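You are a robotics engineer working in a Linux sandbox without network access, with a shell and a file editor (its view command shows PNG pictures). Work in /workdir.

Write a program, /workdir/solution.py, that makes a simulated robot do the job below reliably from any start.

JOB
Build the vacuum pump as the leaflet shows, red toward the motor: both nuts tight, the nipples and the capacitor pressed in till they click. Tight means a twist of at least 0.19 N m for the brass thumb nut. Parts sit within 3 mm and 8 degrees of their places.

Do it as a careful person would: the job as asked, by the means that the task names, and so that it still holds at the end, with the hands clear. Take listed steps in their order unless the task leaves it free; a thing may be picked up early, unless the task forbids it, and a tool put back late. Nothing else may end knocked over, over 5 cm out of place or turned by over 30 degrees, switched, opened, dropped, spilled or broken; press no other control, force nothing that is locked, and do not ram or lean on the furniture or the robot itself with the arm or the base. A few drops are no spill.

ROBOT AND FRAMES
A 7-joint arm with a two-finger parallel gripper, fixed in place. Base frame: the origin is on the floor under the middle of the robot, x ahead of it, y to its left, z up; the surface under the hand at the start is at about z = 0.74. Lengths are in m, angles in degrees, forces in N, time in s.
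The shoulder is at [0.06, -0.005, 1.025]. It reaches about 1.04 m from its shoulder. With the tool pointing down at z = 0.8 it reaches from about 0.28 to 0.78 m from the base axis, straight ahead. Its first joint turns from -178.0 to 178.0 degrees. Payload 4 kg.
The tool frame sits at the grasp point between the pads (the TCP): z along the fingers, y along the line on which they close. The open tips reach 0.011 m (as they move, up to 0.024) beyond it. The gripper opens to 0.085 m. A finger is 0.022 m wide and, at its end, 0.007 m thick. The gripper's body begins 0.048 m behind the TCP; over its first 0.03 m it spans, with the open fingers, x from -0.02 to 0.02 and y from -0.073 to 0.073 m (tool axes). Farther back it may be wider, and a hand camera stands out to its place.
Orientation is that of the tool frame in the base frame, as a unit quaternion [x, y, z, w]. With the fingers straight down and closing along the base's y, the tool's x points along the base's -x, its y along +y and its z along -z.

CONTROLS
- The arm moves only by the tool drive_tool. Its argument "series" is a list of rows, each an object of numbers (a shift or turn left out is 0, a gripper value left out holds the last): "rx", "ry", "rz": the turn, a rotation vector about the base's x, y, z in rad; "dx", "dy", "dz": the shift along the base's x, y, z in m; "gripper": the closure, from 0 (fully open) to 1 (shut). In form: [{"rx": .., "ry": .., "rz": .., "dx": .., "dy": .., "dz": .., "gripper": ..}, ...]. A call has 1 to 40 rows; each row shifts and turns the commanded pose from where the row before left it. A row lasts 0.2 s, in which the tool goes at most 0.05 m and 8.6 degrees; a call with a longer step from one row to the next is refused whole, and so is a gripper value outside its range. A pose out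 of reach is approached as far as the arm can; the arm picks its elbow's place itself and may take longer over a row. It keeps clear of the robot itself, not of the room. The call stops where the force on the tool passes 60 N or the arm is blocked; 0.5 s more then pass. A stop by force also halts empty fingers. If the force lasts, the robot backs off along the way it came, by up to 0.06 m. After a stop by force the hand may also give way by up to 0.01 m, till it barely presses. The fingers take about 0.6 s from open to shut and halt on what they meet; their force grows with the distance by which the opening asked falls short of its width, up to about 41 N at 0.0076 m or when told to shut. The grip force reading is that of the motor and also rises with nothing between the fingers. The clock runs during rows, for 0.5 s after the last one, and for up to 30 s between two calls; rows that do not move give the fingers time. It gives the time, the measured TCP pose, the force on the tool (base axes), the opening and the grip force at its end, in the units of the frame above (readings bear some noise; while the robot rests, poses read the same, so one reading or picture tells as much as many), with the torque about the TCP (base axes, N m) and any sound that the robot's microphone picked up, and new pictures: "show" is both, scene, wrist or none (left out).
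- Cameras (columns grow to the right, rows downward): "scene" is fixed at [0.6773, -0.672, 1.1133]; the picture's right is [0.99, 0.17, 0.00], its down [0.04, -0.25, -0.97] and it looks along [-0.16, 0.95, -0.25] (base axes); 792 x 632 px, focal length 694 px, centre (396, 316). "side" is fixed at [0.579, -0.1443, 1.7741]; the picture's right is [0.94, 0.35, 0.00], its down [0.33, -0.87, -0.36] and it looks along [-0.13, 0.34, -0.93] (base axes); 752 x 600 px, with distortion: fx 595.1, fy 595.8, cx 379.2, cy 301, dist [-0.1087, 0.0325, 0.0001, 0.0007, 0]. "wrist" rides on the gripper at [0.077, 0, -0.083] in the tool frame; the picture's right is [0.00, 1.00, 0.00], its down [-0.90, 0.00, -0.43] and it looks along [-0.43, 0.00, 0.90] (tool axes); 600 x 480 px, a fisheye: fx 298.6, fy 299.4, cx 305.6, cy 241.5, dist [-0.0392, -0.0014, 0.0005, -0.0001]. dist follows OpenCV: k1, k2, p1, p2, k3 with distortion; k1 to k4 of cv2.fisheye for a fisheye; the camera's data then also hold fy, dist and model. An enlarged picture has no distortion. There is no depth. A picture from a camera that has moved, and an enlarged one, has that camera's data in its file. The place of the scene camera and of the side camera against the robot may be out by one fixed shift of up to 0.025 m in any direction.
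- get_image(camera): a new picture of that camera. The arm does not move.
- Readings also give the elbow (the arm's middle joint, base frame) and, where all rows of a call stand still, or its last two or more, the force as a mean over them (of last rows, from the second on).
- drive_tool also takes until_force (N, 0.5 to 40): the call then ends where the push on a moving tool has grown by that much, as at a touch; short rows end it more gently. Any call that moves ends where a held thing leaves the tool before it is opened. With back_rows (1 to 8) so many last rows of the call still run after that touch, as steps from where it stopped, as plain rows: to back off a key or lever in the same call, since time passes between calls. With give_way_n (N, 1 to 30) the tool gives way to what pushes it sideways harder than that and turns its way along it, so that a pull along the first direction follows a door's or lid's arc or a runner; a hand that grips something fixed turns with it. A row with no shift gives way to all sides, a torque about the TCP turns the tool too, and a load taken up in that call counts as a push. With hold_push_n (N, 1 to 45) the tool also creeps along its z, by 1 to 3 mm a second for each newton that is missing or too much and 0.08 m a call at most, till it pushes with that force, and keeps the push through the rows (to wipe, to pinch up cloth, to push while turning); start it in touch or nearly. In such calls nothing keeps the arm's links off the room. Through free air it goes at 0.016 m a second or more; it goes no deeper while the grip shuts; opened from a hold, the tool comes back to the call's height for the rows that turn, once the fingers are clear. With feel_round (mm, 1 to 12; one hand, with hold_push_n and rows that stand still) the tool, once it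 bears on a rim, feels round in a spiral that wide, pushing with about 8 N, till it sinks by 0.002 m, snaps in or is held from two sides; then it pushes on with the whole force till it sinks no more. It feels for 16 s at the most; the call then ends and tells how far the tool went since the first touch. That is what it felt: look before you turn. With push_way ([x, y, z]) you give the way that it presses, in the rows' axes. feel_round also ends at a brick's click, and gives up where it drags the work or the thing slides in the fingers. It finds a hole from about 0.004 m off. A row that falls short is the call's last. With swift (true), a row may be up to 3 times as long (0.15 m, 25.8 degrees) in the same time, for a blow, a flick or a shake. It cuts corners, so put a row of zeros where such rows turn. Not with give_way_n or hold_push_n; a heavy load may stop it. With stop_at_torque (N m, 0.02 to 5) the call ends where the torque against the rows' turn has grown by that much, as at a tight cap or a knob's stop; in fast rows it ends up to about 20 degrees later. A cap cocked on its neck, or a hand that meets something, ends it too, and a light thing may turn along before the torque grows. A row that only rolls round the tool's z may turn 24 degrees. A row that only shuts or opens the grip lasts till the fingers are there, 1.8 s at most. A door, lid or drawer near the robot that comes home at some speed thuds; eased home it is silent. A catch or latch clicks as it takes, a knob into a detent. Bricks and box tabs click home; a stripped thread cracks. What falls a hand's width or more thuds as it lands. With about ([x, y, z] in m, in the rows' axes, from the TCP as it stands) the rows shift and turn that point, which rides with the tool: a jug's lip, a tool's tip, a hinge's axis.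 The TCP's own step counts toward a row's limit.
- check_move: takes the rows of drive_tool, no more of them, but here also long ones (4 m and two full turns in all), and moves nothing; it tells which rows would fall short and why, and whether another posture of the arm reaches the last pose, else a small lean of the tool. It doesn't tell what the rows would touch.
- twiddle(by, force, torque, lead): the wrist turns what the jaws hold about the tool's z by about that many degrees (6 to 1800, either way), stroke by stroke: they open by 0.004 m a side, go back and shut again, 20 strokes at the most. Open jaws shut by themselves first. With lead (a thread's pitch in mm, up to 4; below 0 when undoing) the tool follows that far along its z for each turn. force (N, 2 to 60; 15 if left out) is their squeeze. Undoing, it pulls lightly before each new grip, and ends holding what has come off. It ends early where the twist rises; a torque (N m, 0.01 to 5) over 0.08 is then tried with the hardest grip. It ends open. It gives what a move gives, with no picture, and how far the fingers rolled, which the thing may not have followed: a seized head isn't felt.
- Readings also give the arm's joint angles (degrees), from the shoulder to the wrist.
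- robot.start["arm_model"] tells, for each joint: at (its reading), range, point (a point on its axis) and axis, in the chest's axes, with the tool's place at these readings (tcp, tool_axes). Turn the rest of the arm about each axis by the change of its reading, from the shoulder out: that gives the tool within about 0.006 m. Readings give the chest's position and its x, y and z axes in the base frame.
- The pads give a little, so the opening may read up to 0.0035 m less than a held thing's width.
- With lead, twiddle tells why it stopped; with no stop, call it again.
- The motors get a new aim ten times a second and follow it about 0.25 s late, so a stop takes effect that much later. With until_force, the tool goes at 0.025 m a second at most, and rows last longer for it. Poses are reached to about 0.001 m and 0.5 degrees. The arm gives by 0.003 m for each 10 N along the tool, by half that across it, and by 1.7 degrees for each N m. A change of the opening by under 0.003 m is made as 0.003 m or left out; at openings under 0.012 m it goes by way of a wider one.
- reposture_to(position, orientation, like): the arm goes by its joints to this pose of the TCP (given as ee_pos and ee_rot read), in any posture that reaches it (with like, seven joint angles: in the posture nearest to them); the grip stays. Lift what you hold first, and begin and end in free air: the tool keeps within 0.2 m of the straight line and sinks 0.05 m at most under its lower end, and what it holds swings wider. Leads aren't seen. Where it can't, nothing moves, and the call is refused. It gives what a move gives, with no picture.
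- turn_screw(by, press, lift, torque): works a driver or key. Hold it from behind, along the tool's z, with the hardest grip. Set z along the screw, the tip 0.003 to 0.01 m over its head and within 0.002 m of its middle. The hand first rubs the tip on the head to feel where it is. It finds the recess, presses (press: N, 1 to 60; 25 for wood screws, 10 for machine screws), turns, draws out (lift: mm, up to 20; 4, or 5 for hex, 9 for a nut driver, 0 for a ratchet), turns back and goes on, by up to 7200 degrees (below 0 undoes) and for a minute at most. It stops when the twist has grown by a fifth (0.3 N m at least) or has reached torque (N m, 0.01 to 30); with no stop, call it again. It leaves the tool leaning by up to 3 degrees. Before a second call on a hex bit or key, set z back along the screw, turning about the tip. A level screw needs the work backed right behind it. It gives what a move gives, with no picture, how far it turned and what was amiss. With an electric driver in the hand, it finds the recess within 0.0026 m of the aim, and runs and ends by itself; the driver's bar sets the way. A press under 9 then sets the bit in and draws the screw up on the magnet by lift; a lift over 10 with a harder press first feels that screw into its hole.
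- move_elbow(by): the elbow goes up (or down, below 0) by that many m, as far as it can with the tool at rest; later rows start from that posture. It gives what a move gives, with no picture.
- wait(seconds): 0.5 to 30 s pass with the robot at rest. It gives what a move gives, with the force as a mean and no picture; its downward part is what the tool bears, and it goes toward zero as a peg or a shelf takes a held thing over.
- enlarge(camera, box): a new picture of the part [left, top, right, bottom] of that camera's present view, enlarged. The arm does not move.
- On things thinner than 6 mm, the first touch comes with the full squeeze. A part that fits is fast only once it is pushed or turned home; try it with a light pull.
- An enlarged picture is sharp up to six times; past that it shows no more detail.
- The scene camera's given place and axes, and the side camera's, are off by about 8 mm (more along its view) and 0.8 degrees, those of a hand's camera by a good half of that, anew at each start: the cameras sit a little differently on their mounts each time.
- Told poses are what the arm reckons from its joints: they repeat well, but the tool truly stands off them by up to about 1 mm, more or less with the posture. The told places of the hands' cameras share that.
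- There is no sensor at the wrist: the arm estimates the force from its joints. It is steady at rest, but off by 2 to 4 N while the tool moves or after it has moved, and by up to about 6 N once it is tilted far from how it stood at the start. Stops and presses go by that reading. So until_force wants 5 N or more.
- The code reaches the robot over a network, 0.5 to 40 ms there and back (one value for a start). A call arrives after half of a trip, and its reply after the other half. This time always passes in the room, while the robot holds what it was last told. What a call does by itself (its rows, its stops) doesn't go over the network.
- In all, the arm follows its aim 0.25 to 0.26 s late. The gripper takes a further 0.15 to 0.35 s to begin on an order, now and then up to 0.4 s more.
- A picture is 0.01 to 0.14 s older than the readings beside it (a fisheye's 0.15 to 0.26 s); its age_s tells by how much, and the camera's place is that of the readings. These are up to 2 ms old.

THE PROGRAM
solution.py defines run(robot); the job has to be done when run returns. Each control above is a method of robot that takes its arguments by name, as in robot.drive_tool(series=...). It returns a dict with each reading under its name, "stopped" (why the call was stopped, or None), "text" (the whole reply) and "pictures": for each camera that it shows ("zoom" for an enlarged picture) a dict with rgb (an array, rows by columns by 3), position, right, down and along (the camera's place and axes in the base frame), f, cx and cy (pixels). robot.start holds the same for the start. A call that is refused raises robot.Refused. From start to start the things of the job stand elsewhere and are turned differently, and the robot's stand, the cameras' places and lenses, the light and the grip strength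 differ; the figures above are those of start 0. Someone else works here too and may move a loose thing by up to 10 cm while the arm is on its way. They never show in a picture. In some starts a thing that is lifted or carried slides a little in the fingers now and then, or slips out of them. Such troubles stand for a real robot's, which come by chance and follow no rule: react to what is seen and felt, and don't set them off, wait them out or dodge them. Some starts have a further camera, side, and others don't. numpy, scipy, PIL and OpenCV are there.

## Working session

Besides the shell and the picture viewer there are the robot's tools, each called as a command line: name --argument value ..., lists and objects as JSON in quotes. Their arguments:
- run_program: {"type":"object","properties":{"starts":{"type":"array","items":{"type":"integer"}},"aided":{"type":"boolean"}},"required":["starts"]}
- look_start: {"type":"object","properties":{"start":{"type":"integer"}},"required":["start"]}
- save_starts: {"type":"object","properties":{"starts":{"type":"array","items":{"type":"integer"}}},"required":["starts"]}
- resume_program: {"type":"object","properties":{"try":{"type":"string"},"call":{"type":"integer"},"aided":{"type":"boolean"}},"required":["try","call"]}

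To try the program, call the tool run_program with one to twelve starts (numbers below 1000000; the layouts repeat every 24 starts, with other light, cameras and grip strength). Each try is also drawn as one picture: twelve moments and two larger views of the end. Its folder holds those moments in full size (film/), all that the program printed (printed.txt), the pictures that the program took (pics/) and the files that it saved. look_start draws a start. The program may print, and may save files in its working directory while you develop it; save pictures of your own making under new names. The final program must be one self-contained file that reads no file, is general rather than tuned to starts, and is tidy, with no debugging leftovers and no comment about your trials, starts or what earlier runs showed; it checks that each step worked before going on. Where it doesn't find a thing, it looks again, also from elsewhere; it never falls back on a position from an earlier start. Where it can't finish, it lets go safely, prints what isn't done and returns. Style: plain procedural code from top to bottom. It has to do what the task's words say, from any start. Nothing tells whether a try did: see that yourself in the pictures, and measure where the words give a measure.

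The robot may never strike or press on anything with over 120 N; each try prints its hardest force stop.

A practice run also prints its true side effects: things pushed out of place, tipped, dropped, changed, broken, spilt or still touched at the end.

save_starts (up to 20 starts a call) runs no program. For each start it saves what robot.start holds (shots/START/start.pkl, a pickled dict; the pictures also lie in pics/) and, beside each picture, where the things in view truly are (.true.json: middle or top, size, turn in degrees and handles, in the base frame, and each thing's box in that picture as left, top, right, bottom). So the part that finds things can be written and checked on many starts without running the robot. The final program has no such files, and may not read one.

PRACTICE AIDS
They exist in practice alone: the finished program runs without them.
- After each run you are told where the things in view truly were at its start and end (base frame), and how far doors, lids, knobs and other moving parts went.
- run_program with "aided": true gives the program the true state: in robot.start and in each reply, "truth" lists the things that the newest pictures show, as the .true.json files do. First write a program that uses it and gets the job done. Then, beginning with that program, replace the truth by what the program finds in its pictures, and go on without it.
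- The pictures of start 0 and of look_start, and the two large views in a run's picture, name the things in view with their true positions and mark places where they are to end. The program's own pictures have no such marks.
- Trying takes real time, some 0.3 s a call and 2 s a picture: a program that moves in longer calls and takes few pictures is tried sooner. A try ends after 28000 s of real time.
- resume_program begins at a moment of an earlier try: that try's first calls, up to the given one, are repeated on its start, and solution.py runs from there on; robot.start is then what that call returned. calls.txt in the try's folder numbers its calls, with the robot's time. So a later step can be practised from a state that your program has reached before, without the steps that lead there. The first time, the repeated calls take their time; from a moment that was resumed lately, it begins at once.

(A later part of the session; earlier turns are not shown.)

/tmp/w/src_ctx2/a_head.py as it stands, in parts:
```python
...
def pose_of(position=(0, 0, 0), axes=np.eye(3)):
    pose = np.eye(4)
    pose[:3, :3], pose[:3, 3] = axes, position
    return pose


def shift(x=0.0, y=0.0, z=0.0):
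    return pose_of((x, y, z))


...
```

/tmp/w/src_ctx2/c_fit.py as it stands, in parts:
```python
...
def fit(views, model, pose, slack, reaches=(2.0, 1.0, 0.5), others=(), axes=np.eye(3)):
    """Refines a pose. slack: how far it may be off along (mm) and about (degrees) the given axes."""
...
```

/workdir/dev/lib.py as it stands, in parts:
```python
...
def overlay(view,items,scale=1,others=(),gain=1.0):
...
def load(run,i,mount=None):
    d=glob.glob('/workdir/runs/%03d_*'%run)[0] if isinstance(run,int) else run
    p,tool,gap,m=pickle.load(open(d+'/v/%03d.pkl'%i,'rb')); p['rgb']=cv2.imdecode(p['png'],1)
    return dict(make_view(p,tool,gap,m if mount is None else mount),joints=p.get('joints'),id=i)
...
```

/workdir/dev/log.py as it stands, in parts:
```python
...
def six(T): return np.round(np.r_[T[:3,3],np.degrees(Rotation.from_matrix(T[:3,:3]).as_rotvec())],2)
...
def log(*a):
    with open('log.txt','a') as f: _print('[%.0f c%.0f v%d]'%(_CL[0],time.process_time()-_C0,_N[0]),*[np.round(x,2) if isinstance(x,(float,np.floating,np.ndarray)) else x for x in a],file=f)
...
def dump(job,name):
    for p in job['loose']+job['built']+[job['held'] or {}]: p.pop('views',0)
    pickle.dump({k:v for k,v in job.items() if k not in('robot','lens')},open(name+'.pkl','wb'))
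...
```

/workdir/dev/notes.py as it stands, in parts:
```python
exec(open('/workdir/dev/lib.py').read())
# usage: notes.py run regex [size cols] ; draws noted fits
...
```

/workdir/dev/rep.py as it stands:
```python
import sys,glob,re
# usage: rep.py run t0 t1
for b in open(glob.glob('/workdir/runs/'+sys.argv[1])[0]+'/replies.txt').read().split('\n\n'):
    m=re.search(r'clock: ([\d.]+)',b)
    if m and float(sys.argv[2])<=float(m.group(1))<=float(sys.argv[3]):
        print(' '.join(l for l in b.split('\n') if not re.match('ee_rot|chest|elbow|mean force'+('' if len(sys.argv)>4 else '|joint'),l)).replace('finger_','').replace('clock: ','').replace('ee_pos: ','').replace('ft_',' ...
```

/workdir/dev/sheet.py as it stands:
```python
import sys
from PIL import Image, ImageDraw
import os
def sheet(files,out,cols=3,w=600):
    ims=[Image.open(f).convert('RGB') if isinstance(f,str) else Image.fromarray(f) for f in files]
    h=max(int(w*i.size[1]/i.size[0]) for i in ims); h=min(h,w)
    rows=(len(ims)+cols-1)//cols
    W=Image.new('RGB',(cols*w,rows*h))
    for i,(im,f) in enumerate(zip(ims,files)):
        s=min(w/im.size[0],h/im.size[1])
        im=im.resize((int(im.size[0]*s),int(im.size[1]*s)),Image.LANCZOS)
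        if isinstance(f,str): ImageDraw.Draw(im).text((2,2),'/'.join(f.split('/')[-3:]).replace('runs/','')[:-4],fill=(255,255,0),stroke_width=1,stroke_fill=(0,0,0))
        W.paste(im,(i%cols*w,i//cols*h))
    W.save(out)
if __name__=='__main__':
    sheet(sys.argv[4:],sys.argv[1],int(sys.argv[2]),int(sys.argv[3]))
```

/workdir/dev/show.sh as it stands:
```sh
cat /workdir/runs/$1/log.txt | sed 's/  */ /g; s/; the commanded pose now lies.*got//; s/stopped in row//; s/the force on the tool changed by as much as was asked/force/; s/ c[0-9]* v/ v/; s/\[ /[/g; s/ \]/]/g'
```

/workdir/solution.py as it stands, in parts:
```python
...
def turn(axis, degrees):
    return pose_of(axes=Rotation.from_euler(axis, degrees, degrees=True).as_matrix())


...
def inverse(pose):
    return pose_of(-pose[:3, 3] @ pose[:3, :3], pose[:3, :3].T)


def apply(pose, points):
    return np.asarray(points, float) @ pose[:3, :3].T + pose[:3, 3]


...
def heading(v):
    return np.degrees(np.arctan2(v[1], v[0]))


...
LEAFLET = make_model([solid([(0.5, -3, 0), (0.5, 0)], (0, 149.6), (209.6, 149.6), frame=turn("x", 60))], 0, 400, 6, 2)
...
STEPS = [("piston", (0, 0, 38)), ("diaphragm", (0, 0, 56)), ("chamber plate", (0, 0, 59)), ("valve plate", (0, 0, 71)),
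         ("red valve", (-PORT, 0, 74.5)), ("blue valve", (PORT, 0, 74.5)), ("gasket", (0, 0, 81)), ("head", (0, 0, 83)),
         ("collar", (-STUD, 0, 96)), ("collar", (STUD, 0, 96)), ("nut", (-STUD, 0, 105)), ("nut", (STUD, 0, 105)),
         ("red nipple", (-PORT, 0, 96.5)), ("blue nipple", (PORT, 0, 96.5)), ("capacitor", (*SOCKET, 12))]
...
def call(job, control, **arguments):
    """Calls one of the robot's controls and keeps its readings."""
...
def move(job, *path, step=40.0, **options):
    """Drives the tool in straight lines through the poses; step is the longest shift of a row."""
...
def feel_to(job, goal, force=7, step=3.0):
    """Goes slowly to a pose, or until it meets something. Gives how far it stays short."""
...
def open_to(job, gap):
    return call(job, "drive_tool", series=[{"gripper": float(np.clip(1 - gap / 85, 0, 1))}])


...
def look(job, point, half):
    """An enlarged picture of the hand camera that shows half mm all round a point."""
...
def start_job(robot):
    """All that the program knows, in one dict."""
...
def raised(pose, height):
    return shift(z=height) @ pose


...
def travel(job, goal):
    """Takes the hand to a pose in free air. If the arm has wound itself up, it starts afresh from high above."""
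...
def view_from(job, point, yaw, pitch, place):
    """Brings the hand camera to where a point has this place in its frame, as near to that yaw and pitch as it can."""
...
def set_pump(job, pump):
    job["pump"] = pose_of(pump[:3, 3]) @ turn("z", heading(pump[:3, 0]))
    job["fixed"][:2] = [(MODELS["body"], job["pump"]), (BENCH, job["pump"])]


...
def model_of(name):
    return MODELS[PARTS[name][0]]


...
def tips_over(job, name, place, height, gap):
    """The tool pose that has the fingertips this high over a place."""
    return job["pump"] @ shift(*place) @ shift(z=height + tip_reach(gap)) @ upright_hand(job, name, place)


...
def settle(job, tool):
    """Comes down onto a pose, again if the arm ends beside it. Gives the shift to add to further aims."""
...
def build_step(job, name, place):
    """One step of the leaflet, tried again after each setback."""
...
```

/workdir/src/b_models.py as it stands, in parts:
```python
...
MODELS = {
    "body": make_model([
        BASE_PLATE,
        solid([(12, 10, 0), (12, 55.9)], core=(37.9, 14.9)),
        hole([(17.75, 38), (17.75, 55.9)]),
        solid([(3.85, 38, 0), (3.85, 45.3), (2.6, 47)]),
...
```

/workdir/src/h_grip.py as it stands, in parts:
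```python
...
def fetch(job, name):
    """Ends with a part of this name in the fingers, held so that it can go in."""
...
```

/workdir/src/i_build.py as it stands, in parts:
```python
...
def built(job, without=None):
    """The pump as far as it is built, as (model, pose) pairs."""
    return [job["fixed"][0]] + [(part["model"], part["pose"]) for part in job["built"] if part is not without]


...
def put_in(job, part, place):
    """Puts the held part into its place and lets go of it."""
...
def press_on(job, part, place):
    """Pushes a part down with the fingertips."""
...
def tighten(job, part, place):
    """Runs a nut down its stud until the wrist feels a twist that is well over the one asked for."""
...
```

View /tmp/w/a.png

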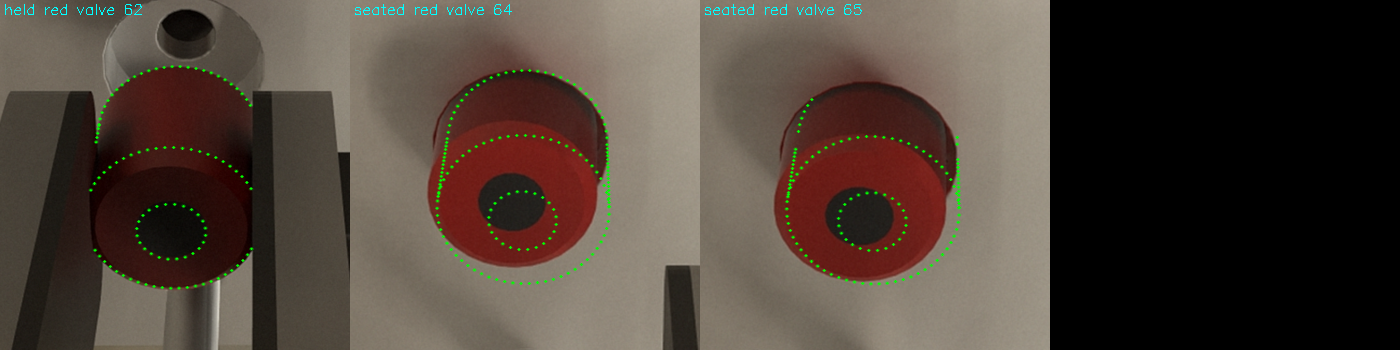

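```bash
cd /workdir && cat > dev/emb.py <<'EOF'
# usage: emb.py job.pkl body.py [skip]  -> solution.py with the job state embedded
import sys,glob,pickle,base64,zlib,numpy as np
j=pickle.load(open(sys.argv[1],'rb'))
def strip(p): return p and {k:(v.tolist() if isinstance(v,np.ndarray) else v) for k,v in p.items() if k not in('model','views')}
s={'mount':j['mount'].tolist(),'pump':j['pump'].tolist(),'leaf':j['fixed'][2][1].tolist(),'loose':[strip(p) for p in j['loose']],'built':[strip(p) for p in j['built']],'held':strip(j['held'])}
src=''.join(open(f).read() for f in sorted(glob.glob('/workdir/src/*.py')))+open('/workdir/dev/log.py').read()
src+='''
import base64,zlib
def old_job(robot):
    s=pickle.loads(zlib.decompress(base64.b64decode(%r)))
    st=dict(robot.start); st.update(robot.wait(seconds=.5)); st['pictures']=robot.get_image(camera='wrist')['pictures']; st['arm_model']=s['arm']
    class R: start=st
    job=start_job(R); job['robot']=robot; job['mount']=np.array(s['mount']); set_pump(job,np.array(s['pump'])); job['fixed'].append((LEAFLET,np.array(s['leaf'])))
    mk=lambda p: p and dict({k:(np.array(v) if k in('pose','in_hand') else v) for k,v in p.items()},model=model_of(p['name']))
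    job['loose']=[mk(p) for p in s['loose']]; job['built']=[mk(p) for p in s['built']]; job['held']=mk(s['held'])
    return job
def finish(job):
    for name,place in STEPS[len(job['built']):]:
        dump(job,'job%%d'%%len(job['built'])); log('STEP',len(job['built']),name); build_step(job,name,place)
def run(robot):
    try: body(old_job(robot))
    except Exception: log('CRASH',traceback.format_exc())
    log('END real %%.0f'%%(time.time()-_T0))
'''%base64.b64encode(zlib.compress(pickle.dumps(dict(s,arm={'point':(j['arm']['point']/1000).tolist(),'axis':j['arm']['axis'].tolist(),'at':j['arm']['at'].tolist(),'range':j['arm']['range'].tolist(),'tcp':(j['arm']['tool'][:3,3]/1000).tolist(),'tool_axes':j['arm']['tool'][:3,:3].T.tolist()}))))
src+=open(sys.argv[2]).read()+('\nSKIP_NUTS=True\n' if len(sys.argv)>3 else '')
open('/workdir/solution.py','w').write(src)
EOF
cat > dev/x.py <<'EOF'
def body(job):
    call(job,'drive_tool',series=[{}]*3,hold_push_n=6); job['aim']=job['tool']
    move(job,raised(job['aim'],40)); job['aim']=job['tool']; open_to(job,80)
    name,place=STEPS[12]
    p=apply(job['pump'],(0,0,90)); back=heading(job['pump'][:3,1])
    for yaw,pitch in ((back+55,85),(back-55,85)):
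        if view_from(job,p,yaw,pitch,(0,-30,230)):
            look(job,p,65); look(job,apply(job['pump'],(-12,0,105)),25); log(six(inverse(job['pump'])@job['tool']))
    open_to(job,28)
    tool=tips_over(job,name,place,12,15.4)
    travel(job,raised(tool,35)); tool=settle(job,raised(tool,25))@tool
    feel_to(job,tool)
    for k in range(4):
        open_to(job,5); a=job['aim']
        move(job,a@turn('z',12 if k%2==0 else 20)); 
        for push in (24,30):
            call(job,'drive_tool',series=[{}]*4,hold_push_n=push); log(k,push,job['tool'][2,3]-job['pump'][2,3],job['force'],job['clicked'])
        call(job,'drive_tool',series=[{}]*3,hold_push_n=5); open_to(job,24); job['aim']=job['tool']
        move(job,raised(job['aim'],15)); job['aim']=job['tool']
        if job['clicked']: break
        move(job,raised(tool,10)); feel_to(job,tool)
    move(job,raised(job['aim'],40))
EOF
python3 dev/emb.py runs/015_start1/job12.pkl dev/x.py && python3 -c "import solution"
```

```text
(no output)
```

resume_program --try "015_start1" --call 515

```text
start 1: the program ran to its end; ended at 747 s after 58 calls; force stops 0; side effects: none; picture: runs/017_start1/film.png
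truly, at the start (base frame, m): piston middle [0.331, 0.208, 0.759], turned 121.0 degrees; diaphragm middle [0.324, 0.434, 0.763], turned 139.0 degrees; chamber plate middle [0.095, 0.516, 0.756], turned -82.0 degrees; valve plate middle [0.421, 0.153, 0.755], turned 41.0 degrees; red valve middle [0.404, 0.235, 0.757], turned -122.0 degrees; blue valve middle [0.314, 0.324, 0.757], turned -88.0 degrees; pump gasket middle [0.349, 0.48, 0.759], turned -45.0 degrees; pump head middle [0.629, 0.207, 0.76], turned -45.0 degrees; steel collar middle [0.641, -0.08, 0.744], turned -82.0 degrees; steel collar middle [0.61, 0.144, 0.754], turned 0.0 degrees; brass thumb nut middle [0.437, 0.074, 0.757], turned 71.0 degrees; brass thumb nut middle [0.545, 0.104, 0.757], turned 75.0 degrees; red hose nipple middle [0.716, 0.101, 0.758], turned -123.0 degrees; blue hose nipple middle [0.487, -0.002, 0.758], turned -50.0 degrees; motor capacitor middle [0.763, 0.131, 0.763], turned -160.0 degrees; pump body middle [0.445, 0.313, 0.809], turned -45.0 degrees
truly, at the end (base frame, m): diaphragm middle [0.459, 0.279, 0.813], turned -45.0 degrees; chamber plate middle [0.46, 0.278, 0.815], turned 135.0 degrees; valve plate middle [0.459, 0.278, 0.826], turned -45.0 degrees; pump gasket middle [0.459, 0.278, 0.832], turned 135.0 degrees; pump head middle [0.459, 0.278, 0.844], turned -45.0 degrees; steel collar middle [0.486, 0.251, 0.851], turned 168.0 degrees; steel collar middle [0.432, 0.305, 0.851], turned -64.0 degrees; brass thumb nut middle [0.487, 0.251, 0.868], turned 11.0 degrees; brass thumb nut middle [0.432, 0.306, 0.868], turned 17.0 degrees; red hose nipple middle [0.45, 0.287, 0.864], turned 144.0 degrees; blue hose nipple middle [0.487, -0.002, 0.758], turned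 -50.0 degrees; motor capacitor middle [0.763, 0.131, 0.763], turned -160.0 degrees; pump body middle [0.445, 0.313, 0.809], turned -45.0 degrees; vacuum pump board middle [0.42, 0.289, 0.749], turned -45.0 degrees; pump leaflet middle [0.621, 0.491, 0.873], turned -43.0 degrees
```

```bash
cd /workdir; sh dev/show.sh 017_start1 | cut -c1-200; cat > dev/vs.py <<'EOF'
exec(open('/workdir/dev/lib.py').read())
# usage: vs.py run size cols ids...
d=glob.glob('/workdir/runs/'+sys.argv[1])[0]; ims=[]
for i in map(int,sys.argv[4:]):
    v=load(d,i); im=overlay(v,[],gain=min(2.5,130/np.median(v['rgb']))); cv2.putText(im,str(i),(3,24),0,.9,(0,255,255),2); ims.append(im)
sheet(ims,'/tmp/w/a.png',int(sys.argv[3]),int(sys.argv[2]))
EOF
python3 dev/vs.py 017_start1 520 2 2 3 4 5
```

```text
[670 v3] [110.86 -84.82 98.64 -29.18 -91.72 -26.58]
[694 v5] [-138.79 -18.54 98.94 -127.39 -10.61 -116.8]
[701 v5] settle [-0.4 0.06 -1.76 -0.15 -0.06 0.12]
[707 v5] 0 24 134.04 [-3.4 -3.3 23.9] False
[708 v5] 0 30 133.64 [-5.2 -3.8 30.6] False
[718 v5] 1 24 132.44 [-4.3 -4. 23.6] False
[719 v5] 1 30 130.54 [-5.4 -3.2 28.7] False
[728 v5] 2 24 132.74 [-3.3 -3.5 23.2] False
[730 v5] 2 30 131.84 [-4.9 -3.7 28.6] False
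[739 v5] 3 24 132.34 [-4.7 -2.7 23.9] False
[740 v5] 3 30 129.94 [-5.4 -3.2 28.6] False
[747 v5] END real 296
```

View /tmp/w/a.png

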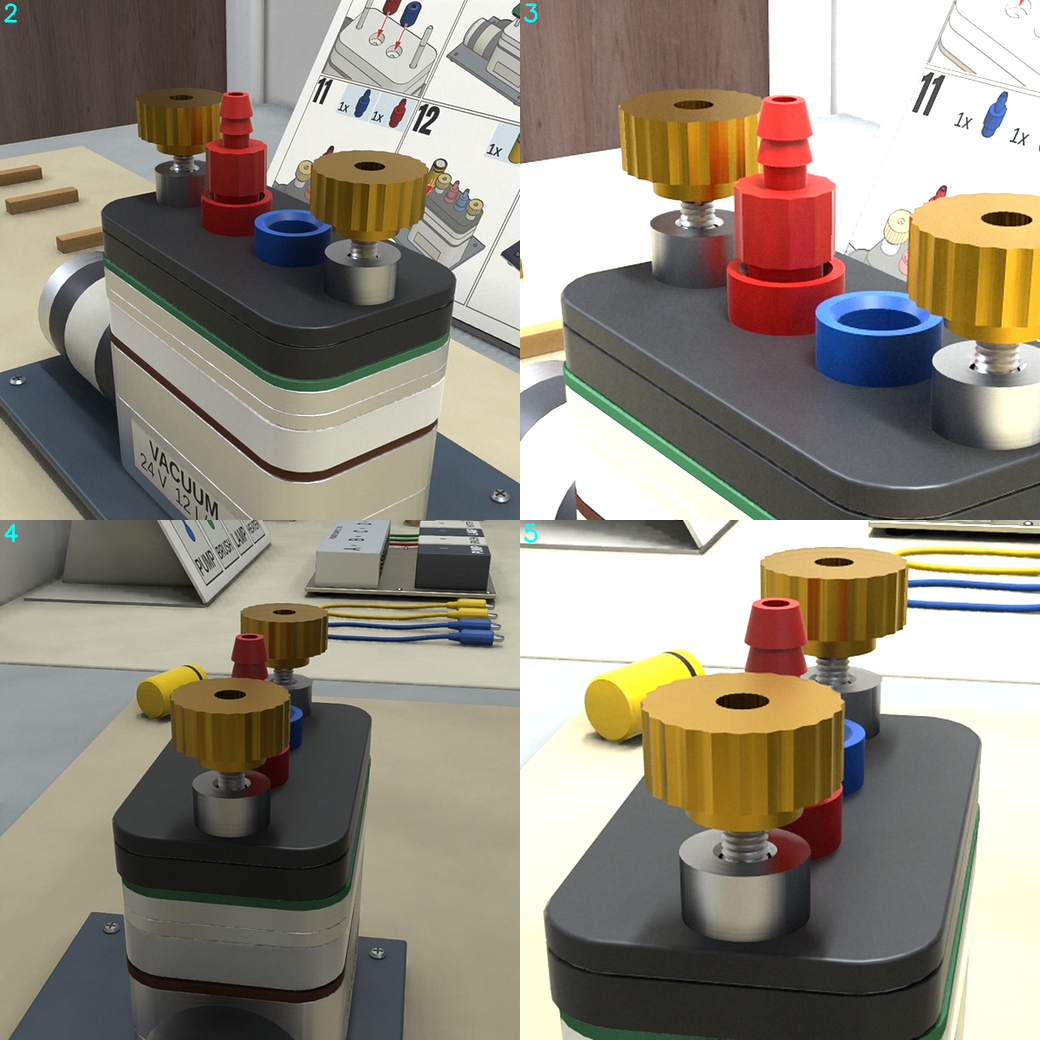

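```bash
cd /workdir && cat > dev/x.py <<'EOF'
def body(job):
    call(job,'drive_tool',series=[{}]*3,hold_push_n=6); job['aim']=job['tool']
    move(job,raised(job['aim'],40)); job['aim']=job['tool']; open_to(job,80)
    name,place=STEPS[12]
    red=dict(name=name,model=MODELS['nipple'],pose=job['pump']@shift(*place),height=1.5)
    job['loose']=[p for p in job['loose'] if p['name']!=name]; job['built'].append(red)
    def head():
        travel(job,tips_over(job,name,(0,0,83),75,job['gap']))
        h=job['built'][7]; V=[look(job,apply(job['pump'],(0,0,95)),60),look(job,apply(job['pump'],(-25,8,60)),105)]
        P=fit(V,MODELS['body'],job['pump'],(1,1,.3,.05,.05,.1),(2,1.2,.8,.5),built(job)[1:])
        H=fit(V,h['model'],P@shift(z=83),(1,1,.05,.01,.01,1),(2,1.5,1,.6,.4),built(job,h)); log('head',six(inverse(P)@H),six(inverse(job['pump'])@P))
    def press():
        job['clicked']=False; head(); travel(job,tips_over(job,name,place,60,job['gap'])); press_on(job,red,place); job['aim']=job['tool']
        return job['clicked']
    job['clicked']=False
    try: put_in(job,fetch(job,STEPS[13][0]),STEPS[13][1])
    except Setback as s: log(s)
    job['aim']=job['tool']; job['built'].append(dict(red,name='blue nipple',pose=job['pump']@shift(*STEPS[13][1])))
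    head()
    for dx,dy in ((0.7,0),(0.7,-.7)):
        open_to(job,66); tool=tips_over(job,name,(0,dy,83),5,54)
        travel(job,raised(tool,50)); tool=settle(job,raised(tool,10))@tool; feel_to(job,tool); open_to(job,48)
        move(job,pose_of(job['pump'][:3,0]*dx)@tool); log('centre',job['force']); open_to(job,66); move(job,raised(tool,50))
        if press(): return
    for k in (10,11):
        travel(job,tips_over(job,'nut',STEPS[k][1],45,job['gap'])); tighten(job,job['built'][k],STEPS[k][1]); job['aim']=job['tool']
        if press(): return
EOF
python3 dev/emb.py runs/015_start1/job12.pkl dev/x.py && python3 -c "import solution"
```

```text
(no output)
```

resume_program --try "015_start1" --call 515

```text
start 1: the program ran to its end; ended at 853 s after 109 calls; force stops 0; side effects: none; picture: runs/018_start1/film.png
truly, at the start (base frame, m): piston middle [0.331, 0.208, 0.759], turned 121.0 degrees; diaphragm middle [0.324, 0.434, 0.763], turned 139.0 degrees; chamber plate middle [0.095, 0.516, 0.756], turned -82.0 degrees; valve plate middle [0.421, 0.153, 0.755], turned 41.0 degrees; red valve middle [0.404, 0.235, 0.757], turned -122.0 degrees; blue valve middle [0.314, 0.324, 0.757], turned -88.0 degrees; pump gasket middle [0.349, 0.48, 0.759], turned -45.0 degrees; pump head middle [0.629, 0.207, 0.76], turned -45.0 degrees; steel collar middle [0.641, -0.08, 0.744], turned -82.0 degrees; steel collar middle [0.61, 0.144, 0.754], turned 0.0 degrees; brass thumb nut middle [0.437, 0.074, 0.757], turned 71.0 degrees; brass thumb nut middle [0.545, 0.104, 0.757], turned 75.0 degrees; red hose nipple middle [0.716, 0.101, 0.758], turned -123.0 degrees; blue hose nipple middle [0.487, -0.002, 0.758], turned -50.0 degrees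; motor capacitor middle [0.763, 0.131, 0.763], turned -160.0 degrees; pump body middle [0.445, 0.313, 0.809], turned -45.0 degrees
truly, at the end (base frame, m): diaphragm middle [0.459, 0.279, 0.813], turned -45.0 degrees; chamber plate middle [0.46, 0.278, 0.815], turned 135.0 degrees; valve plate middle [0.46, 0.278, 0.826], turned -45.0 degrees; pump gasket middle [0.459, 0.278, 0.832], turned 135.0 degrees; pump head middle [0.459, 0.278, 0.844], turned -45.0 degrees; steel collar middle [0.487, 0.25, 0.851], turned 167.0 degrees; steel collar middle [0.432, 0.305, 0.851], turned -63.0 degrees; brass thumb nut middle [0.487, 0.251, 0.868], turned 11.0 degrees; brass thumb nut middle [0.432, 0.306, 0.866], turned 43.0 degrees; red hose nipple middle [0.563, 0.31, 0.758], turned -137.0 degrees; blue hose nipple middle [0.468, 0.269, 0.863], turned -153.0 degrees; motor capacitor middle [0.763, 0.131, 0.763], turned -160.0 degrees; pump body middle [0.445, 0.313, 0.809], turned -45.0 degrees; vacuum pump board middle [0.42, 0.289, 0.749], turned -45.0 degrees; pump leaflet middle [0.621, 0.491, 0.873], turned -43.0 degrees
```

```bash
cd /workdir; sh dev/show.sh 018_start1 | grep -v -e settle -e held | cut -c1-200
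```

```text
[667 v3] close blue nipple [(0.84, 90)]
[667 v3] take blue nipple [218. -178. 8.] tilt 90 slant 45 (15.4, 27.4)
[672 v4] hover 0.8 [-1.33 -1.23 0.04]
[675 v4] at grip [0.64 0.13 -0. -0.22 0.05 0.1] [1.2 2.1 0.7]
[676 v4] gap 15.6 15.4
[688 v5] put down [100.25 -69.36 -0.47 -0.13 -0.09 123.9] [0. 2. 2.5]
[699 v7] close blue nipple [(0.89, 0)]
[699 v7] take blue nipple [101. -70. 16.] tilt 0 slant 0 (15.4, 27.4)
[703 v8] hover 0.82 [0.01 0.1 0.01]
[706 v8] at grip [0.44 -0.16 1.79 0.12 0.03 0.23] [0. 1.2 0.]
[707 v8] gap 16.1 15.4
[714 v10] pump 0.81 [0.23 0.06 0.39 -0.04 0.04 0.04]
[714 v10] host 0.81 [-0.35 0.74 82.96 -0. 0. -0.43]
[716 v10] down [0.08 0.16 0.7] [-0.4 1. 4.4]
[718 v10] STOP None | snap [-5.8 -1.9 24.7]
[718 v10] press 24 129.84 [-5.8 -1.9 24.7] True
[724 v12] head [-0.43 0.86 82.96 0. 0. -0.23] [0.46 0.17 0.47 -0.09 -0.07 0.03]
[735 v12] centre [-1.7 0.6 0.]
[739 v14] head [0.07 0.31 82.98 0. 0. -0.17] [0.61 -0.29 0.23 -0.04 -0.09 0.02]
[744 v14] pressed 1.45 [-0.6 0. 1.6]
[746 v14] press 24 154.44 [-2.5 -1.4 24.6] False
[748 v14] press 35 153.64 [-2.7 -1.9 34.9] False
[749 v14] press 45 153.54 [-4.9 -3.2 43.9] False
[760 v14] centre [0.7 3.8 0.4]
[764 v16] head [-0.15 -0.09 83. -0. 0. -0.51] [0.48 0.2 0.75 -0.01 -0.05 0.01]
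[770 v16] pressed 1.55 [0.3 0.8 1.4]
[771 v16] press 24 154.84 [-1.3 -0.8 24.6] False
[772 v16] press 35 153.84 [-2. -1.6 34.6] False
[774 v16] press 45 153.74 [-4.5 -2.9 45.2] False
[852 v16] STOP the grip shut on nothing | None [0.3 0.7 0.4]
[852 v16] twiddle 698.0 the grip shut on nothing 6.57 [0.3 0.7 0.4]
[853 v16] CRASH Traceback (most recent call last):
 File "solution.py", line 1669, in run
 try: body(old_job(robot))
 ~~~~^^^^^^^^^^^^^^^^
 File "solution.py", line 1697, in body
 travel(job,tips_over(job,'nut',STEPS[k][1],45,job['gap'])); tighten(job,job['built'][k],STEPS[k][1]); job['aim']=job['tool']
 ~~~~~~~^^^^^^^^^^^^^^^^^^^^^^^^^^^^^^^^^
 File "solution.py", line 1536, in tighten
 raise Setback("it does not get tight")
<run_path>.Setback: it does not get tight

[853 v16] END real 667
```

```bash
cd /workdir && cat > dev/x.py <<'EOF'
def body(job):
    name,place=STEPS[12]; p=apply(job['pump'],(-12.5,0,108))
    def tr():
        r=job['robot'].get_image(camera='wrist'); return [(t['centre'],t['tilt'],t['foot_top_z']) for t in r['truth'] if 'red hose' in t['name']]
    for push in (45,35,30,25,20,12,6):
        call(job,'drive_tool',series=[{}]*4,hold_push_n=push); job['still']=False; look(job,p,25); log(push,job['tool'][2,3]-job['pump'][2,3],job['force'],tr())
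    job['aim']=job['tool']
    move(job,raised(job['aim'],20)); job['aim']=job['tool']; open_to(job,20)
    tool=tips_over(job,name,place,23,8.7)
    travel(job,raised(tool,25)); tool=settle(job,raised(tool,15))@tool
    feel_to(job,tool); open_to(job,0); log(job['gap'])
    for push in (15,24,30,35,40,45):
        call(job,'drive_tool',series=[{}]*4,hold_push_n=push); log(push,job['tool'][2,3]-job['pump'][2,3],job['force'],job['clicked'],tr())
    look(job,p,25)
    call(job,'drive_tool',series=[{}]*3,hold_push_n=5); open_to(job,24); job['aim']=job['tool']
    move(job,raised(job['aim'],40))
EOF
python3 dev/emb.py runs/015_start1/job12.pkl dev/x.py && python3 -c "import solution"
```

```text
(no output)
```

resume_program --try "015_start1" --call 515 --aided true

```text
start 1: the program ran to its end; ended at 696 s after 56 calls; force stops 0; side effects: none; picture: runs/019_start1/film.png
truly, at the start (base frame, m): piston middle [0.331, 0.208, 0.759], turned 121.0 degrees; diaphragm middle [0.324, 0.434, 0.763], turned 139.0 degrees; chamber plate middle [0.095, 0.516, 0.756], turned -82.0 degrees; valve plate middle [0.421, 0.153, 0.755], turned 41.0 degrees; red valve middle [0.404, 0.235, 0.757], turned -122.0 degrees; blue valve middle [0.314, 0.324, 0.757], turned -88.0 degrees; pump gasket middle [0.349, 0.48, 0.759], turned -45.0 degrees; pump head middle [0.629, 0.207, 0.76], turned -45.0 degrees; steel collar middle [0.641, -0.08, 0.744], turned -82.0 degrees; steel collar middle [0.61, 0.144, 0.754], turned 0.0 degrees; brass thumb nut middle [0.437, 0.074, 0.757], turned 71.0 degrees; brass thumb nut middle [0.545, 0.104, 0.757], turned 75.0 degrees; red hose nipple middle [0.716, 0.101, 0.758], turned -123.0 degrees; blue hose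 nipple middle [0.487, -0.002, 0.758], turned -50.0 degrees; motor capacitor middle [0.763, 0.131, 0.763], turned -160.0 degrees; pump body middle [0.445, 0.313, 0.809], turned -45.0 degrees
truly, at the end (base frame, m): diaphragm middle [0.459, 0.279, 0.813], turned -45.0 degrees; chamber plate middle [0.46, 0.278, 0.815], turned 135.0 degrees; valve plate middle [0.46, 0.278, 0.826], turned -45.0 degrees; pump gasket middle [0.46, 0.278, 0.832], turned 135.0 degrees; pump head middle [0.46, 0.279, 0.844], turned -45.0 degrees; steel collar middle [0.487, 0.251, 0.851], turned 167.0 degrees; steel collar middle [0.432, 0.305, 0.851], turned -64.0 degrees; brass thumb nut middle [0.487, 0.251, 0.868], turned 11.0 degrees; brass thumb nut middle [0.432, 0.306, 0.868], turned 17.0 degrees; red hose nipple middle [0.451, 0.287, 0.863], turned -152.0 degrees; blue hose nipple middle [0.487, -0.002, 0.758], turned -50.0 degrees; motor capacitor middle [0.763, 0.131, 0.763], turned -160.0 degrees; pump body middle [0.445, 0.314, 0.809], turned -45.0 degrees; vacuum pump board middle [0.42, 0.289, 0.749], turned -45.0 degrees; pump leaflet middle [0.621, 0.491, 0.873], turned -43.0 degrees
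```

```bash
cd /workdir; sh dev/show.sh 019_start1 | grep -v -e settle -e held | cut -c1-200
```

```text
[659 v2] 45 153.94 [-3.2 -2.5 44.9] [([0.453, 0.289, 0.863], 11, [0.845, 0.881])]
[661 v3] 35 154.34 [-0.3 -1.3 33.8] [([0.452, 0.289, 0.864], 11, [0.846, 0.881])]
[664 v4] 30 154.14 [0.2 -0.9 30.4] [([0.452, 0.289, 0.864], 9, [0.846, 0.881])]
[666 v5] 25 154.14 [-0.7 -1. 25.7] [([0.452, 0.288, 0.864], 5, [0.846, 0.881])]
[668 v6] 20 154.94 [-1.1 -1.4 21.] [([0.451, 0.288, 0.864], 2, [0.847, 0.881])]
[671 v7] 12 154.94 [0.1 -0.1 11.8] [([0.451, 0.288, 0.864], 0, [0.848, 0.881])]
[673 v8] 6 155.04 [0.9 0. 6.3] [([0.451, 0.288, 0.864], 0, [0.848, 0.881])]
[683 v8] 7.6
[684 v8] 15 142.54 [-1.7 1. 15.] False [([0.451, 0.287, 0.864], 0, [0.848, 0.881])]
[686 v8] 24 142.44 [-2.8 0. 23.5] False [([0.451, 0.288, 0.864], 0, [0.848, 0.881])]
[687 v8] 30 142.14 [-4.8 -1.4 31.] False [([0.451, 0.288, 0.864], 0, [0.847, 0.88])]
[689 v8] 35 142.04 [-5.4 -1.8 34.6] False [([0.451, 0.288, 0.864], 0, [0.847, 0.88])]
[690 v8] STOP None | snap [-7.1 -2.9 39.9]
[690 v8] 40 141.24 [-7.1 -2.9 39.9] True [([0.451, 0.288, 0.863], 0, [0.846, 0.88])]
[691 v8] 45 141.24 [-8.3 -3.7 45.2] True [([0.451, 0.288, 0.863], 0, [0.846, 0.88])]
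[696 v9] END real 325
```

```bash
cd /workdir && python3 dev/rep.py 015_start1 385 390 | cut -c1-120; echo; python3 dev/rep.py 015_start1 442 450 | cut -c1-120; echo; python3 dev/rep.py 015_start2 145 152 | cut -c1-120; echo; python3 dev/rep.py 015_start3 412 421 | cut -c1-120; for s in 0 1 2 3; do echo; sh dev/show.sh 015_start$s | grep -E ' held ' | grep -v STOP | awk '{gsub(/[][]/,""); if ($4>b[$2]) {b[$2]=$4; l[$2]=$0; m[$2]=sqrt($5^2+$6^2+$7^2); r[$2]=sqrt($8^2+$9^2+$10^2)}} END {for (k in l) if (m[k]>1.5||r[k]>3||b[k]<.7) print l[k]}'; done;  sh dev/show.sh 015_start3 | awk -F'[[ ]' '$2>420 && $2<640' | grep -E 'close|take' | cut -c1-150
```

```text
386.4 [0.6082 0.1459 0.774] force: [0.1 0.2 1.4] torque: [-0.03 0.15 0.05] gap: 0.0293 force: 0.1
387.5 [0.6084 0.1456 0.7753] force: [-0.6 0.2 2.5] torque: [0.0 0.05 -0.04] gap: 0.0161 force: 23.8
388.9 [0.6084 0.1455 0.8104] force: [0.3 -0.1 -0.1] torque: [-0.08 0.07 0.01] gap: 0.0084 force: 0.1 stopped in row 3: t

442.5 [0.6407 -0.079 0.7953] force: [0.7 -0.1 0.7] torque: [-0.04 0.16 0.01] gap: 0.0293 force: 0.1
444.2 [0.6404 -0.0794 0.7655] force: [-0.4 0.2 1.5] torque: [-0.15 0.17 0.1] gap: 0.0293 force: 0.1
445.4 [0.6404 -0.079 0.7657] force: [-0.2 0.1 1.9] torque: [-0.11 0.15 0.12] gap: 0.0168 force: 28.9
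446.6 [0.6411 -0.0785 0.8009] force: [1.4 0.4 -1.1] torque: [-0.17 0.25 -0.05] gap: 0.0168 force: 28.9
449.0 [0.5562 0.1697 0.8728] force: [1.1 0.1 0.5] torque: [-0.15 0.23 -0.02] gap: 0.0079 force: 0.1 stopped in row 10: t

145.6 [0.2229 0.4906 0.8098] force: [0.4 -1.2 0.6] torque: [0.1 -0.02 -0.03] gap: 0.026 force: 0.1
147.3 [0.2232 0.4912 0.7796] force: [-0.1 -0.8 1.1] torque: [0.09 -0.08 0.05] gap: 0.026 force: 0.2
148.6 [0.2231 0.491 0.7794] force: [-0.3 -0.8 0.6] torque: [0.07 -0.08 0.03] gap: 0.014 force: 30.8
149.7 [0.2226 0.4914 0.8149] force: [-0.4 -0.6 0.6] torque: [-0.04 -0.03 -0.23] gap: 0.014 force: 31.5
150.8 [0.3118 0.4776 0.8369] force: [0.5 -0.7 0.7] torque: [0.08 0.09 -0.11] gap: 0.006 force: 0.1 stopped in row 4: the

412.2 [0.4499 0.0022 0.7971] force: [-0.3 0.0 1.6] torque: [0.08 -0.12 0.08] gap: 0.029 force: 0.1
413.9 [0.4498 0.002 0.7668] force: [0.3 0.2 2.6] torque: [-0.02 -0.06 0.1] gap: 0.029 force: 0.0
415.2 [0.4499 0.002 0.7667] force: [0.5 0.5 2.5] torque: [-0.05 -0.05 0.1] gap: 0.0168 force: 29.4
416.3 [0.4502 0.0013 0.802] force: [1.0 0.0 -0.8] torque: [0.06 0.09 -0.11] gap: 0.0168 force: 29.9
419.5 [0.5055 0.1935 0.8985] force: [0.5 -1.3 -0.5] torque: [0.33 0.01 0.05] gap: 0.0083 force: 0.2 heard: thud stopped 

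513 v102 held 0.94 -1.51 -0.13 0.89 -0.45 -9.28 -0.77
165 v40 held 0.86 0.11 -0.41 0.51 1.45 4.82 -0.17

166 v38 held 0.8 -0.75 -0.26 1.7 -0.12 0.12 -0.13

296 v56 held 0.86 0.27 -0.01 1.76 -0.12 -0.1 0.07

168 v37 held 0.88 -0.56 0.75 -0. -0.01 -0.06 4.45
[440 v82] close collar [(0.99, 0)]
[440 v82] take collar [253. -168. 5.] tilt 0 slant 0 (17, 29)
[500 v100] close collar [(0.18, 0), (0.52, 22), (0.27, 80)]
[516 v104] close collar [(0.29, 90), (0.25, 20), (0.38, 90)]
[563 v120] close collar [(0.21, 0), (0.34, 23), (0.35, 93)]
[578 v124] close collar [(0.44, 90), (0.24, 0), (0.76, 90)]
[589 v126] close collar [(0.59, 91), (0.37, 7), (0.36, 90)]
[635 v142] close collar [(0.19, 0), (0.21, 12), (0.7, 90)]
```

```bash
cd /workdir && python3 dev/vs.py 015_start3 480 3 79 80 99 103 119 123
```

```text
(no output)
```

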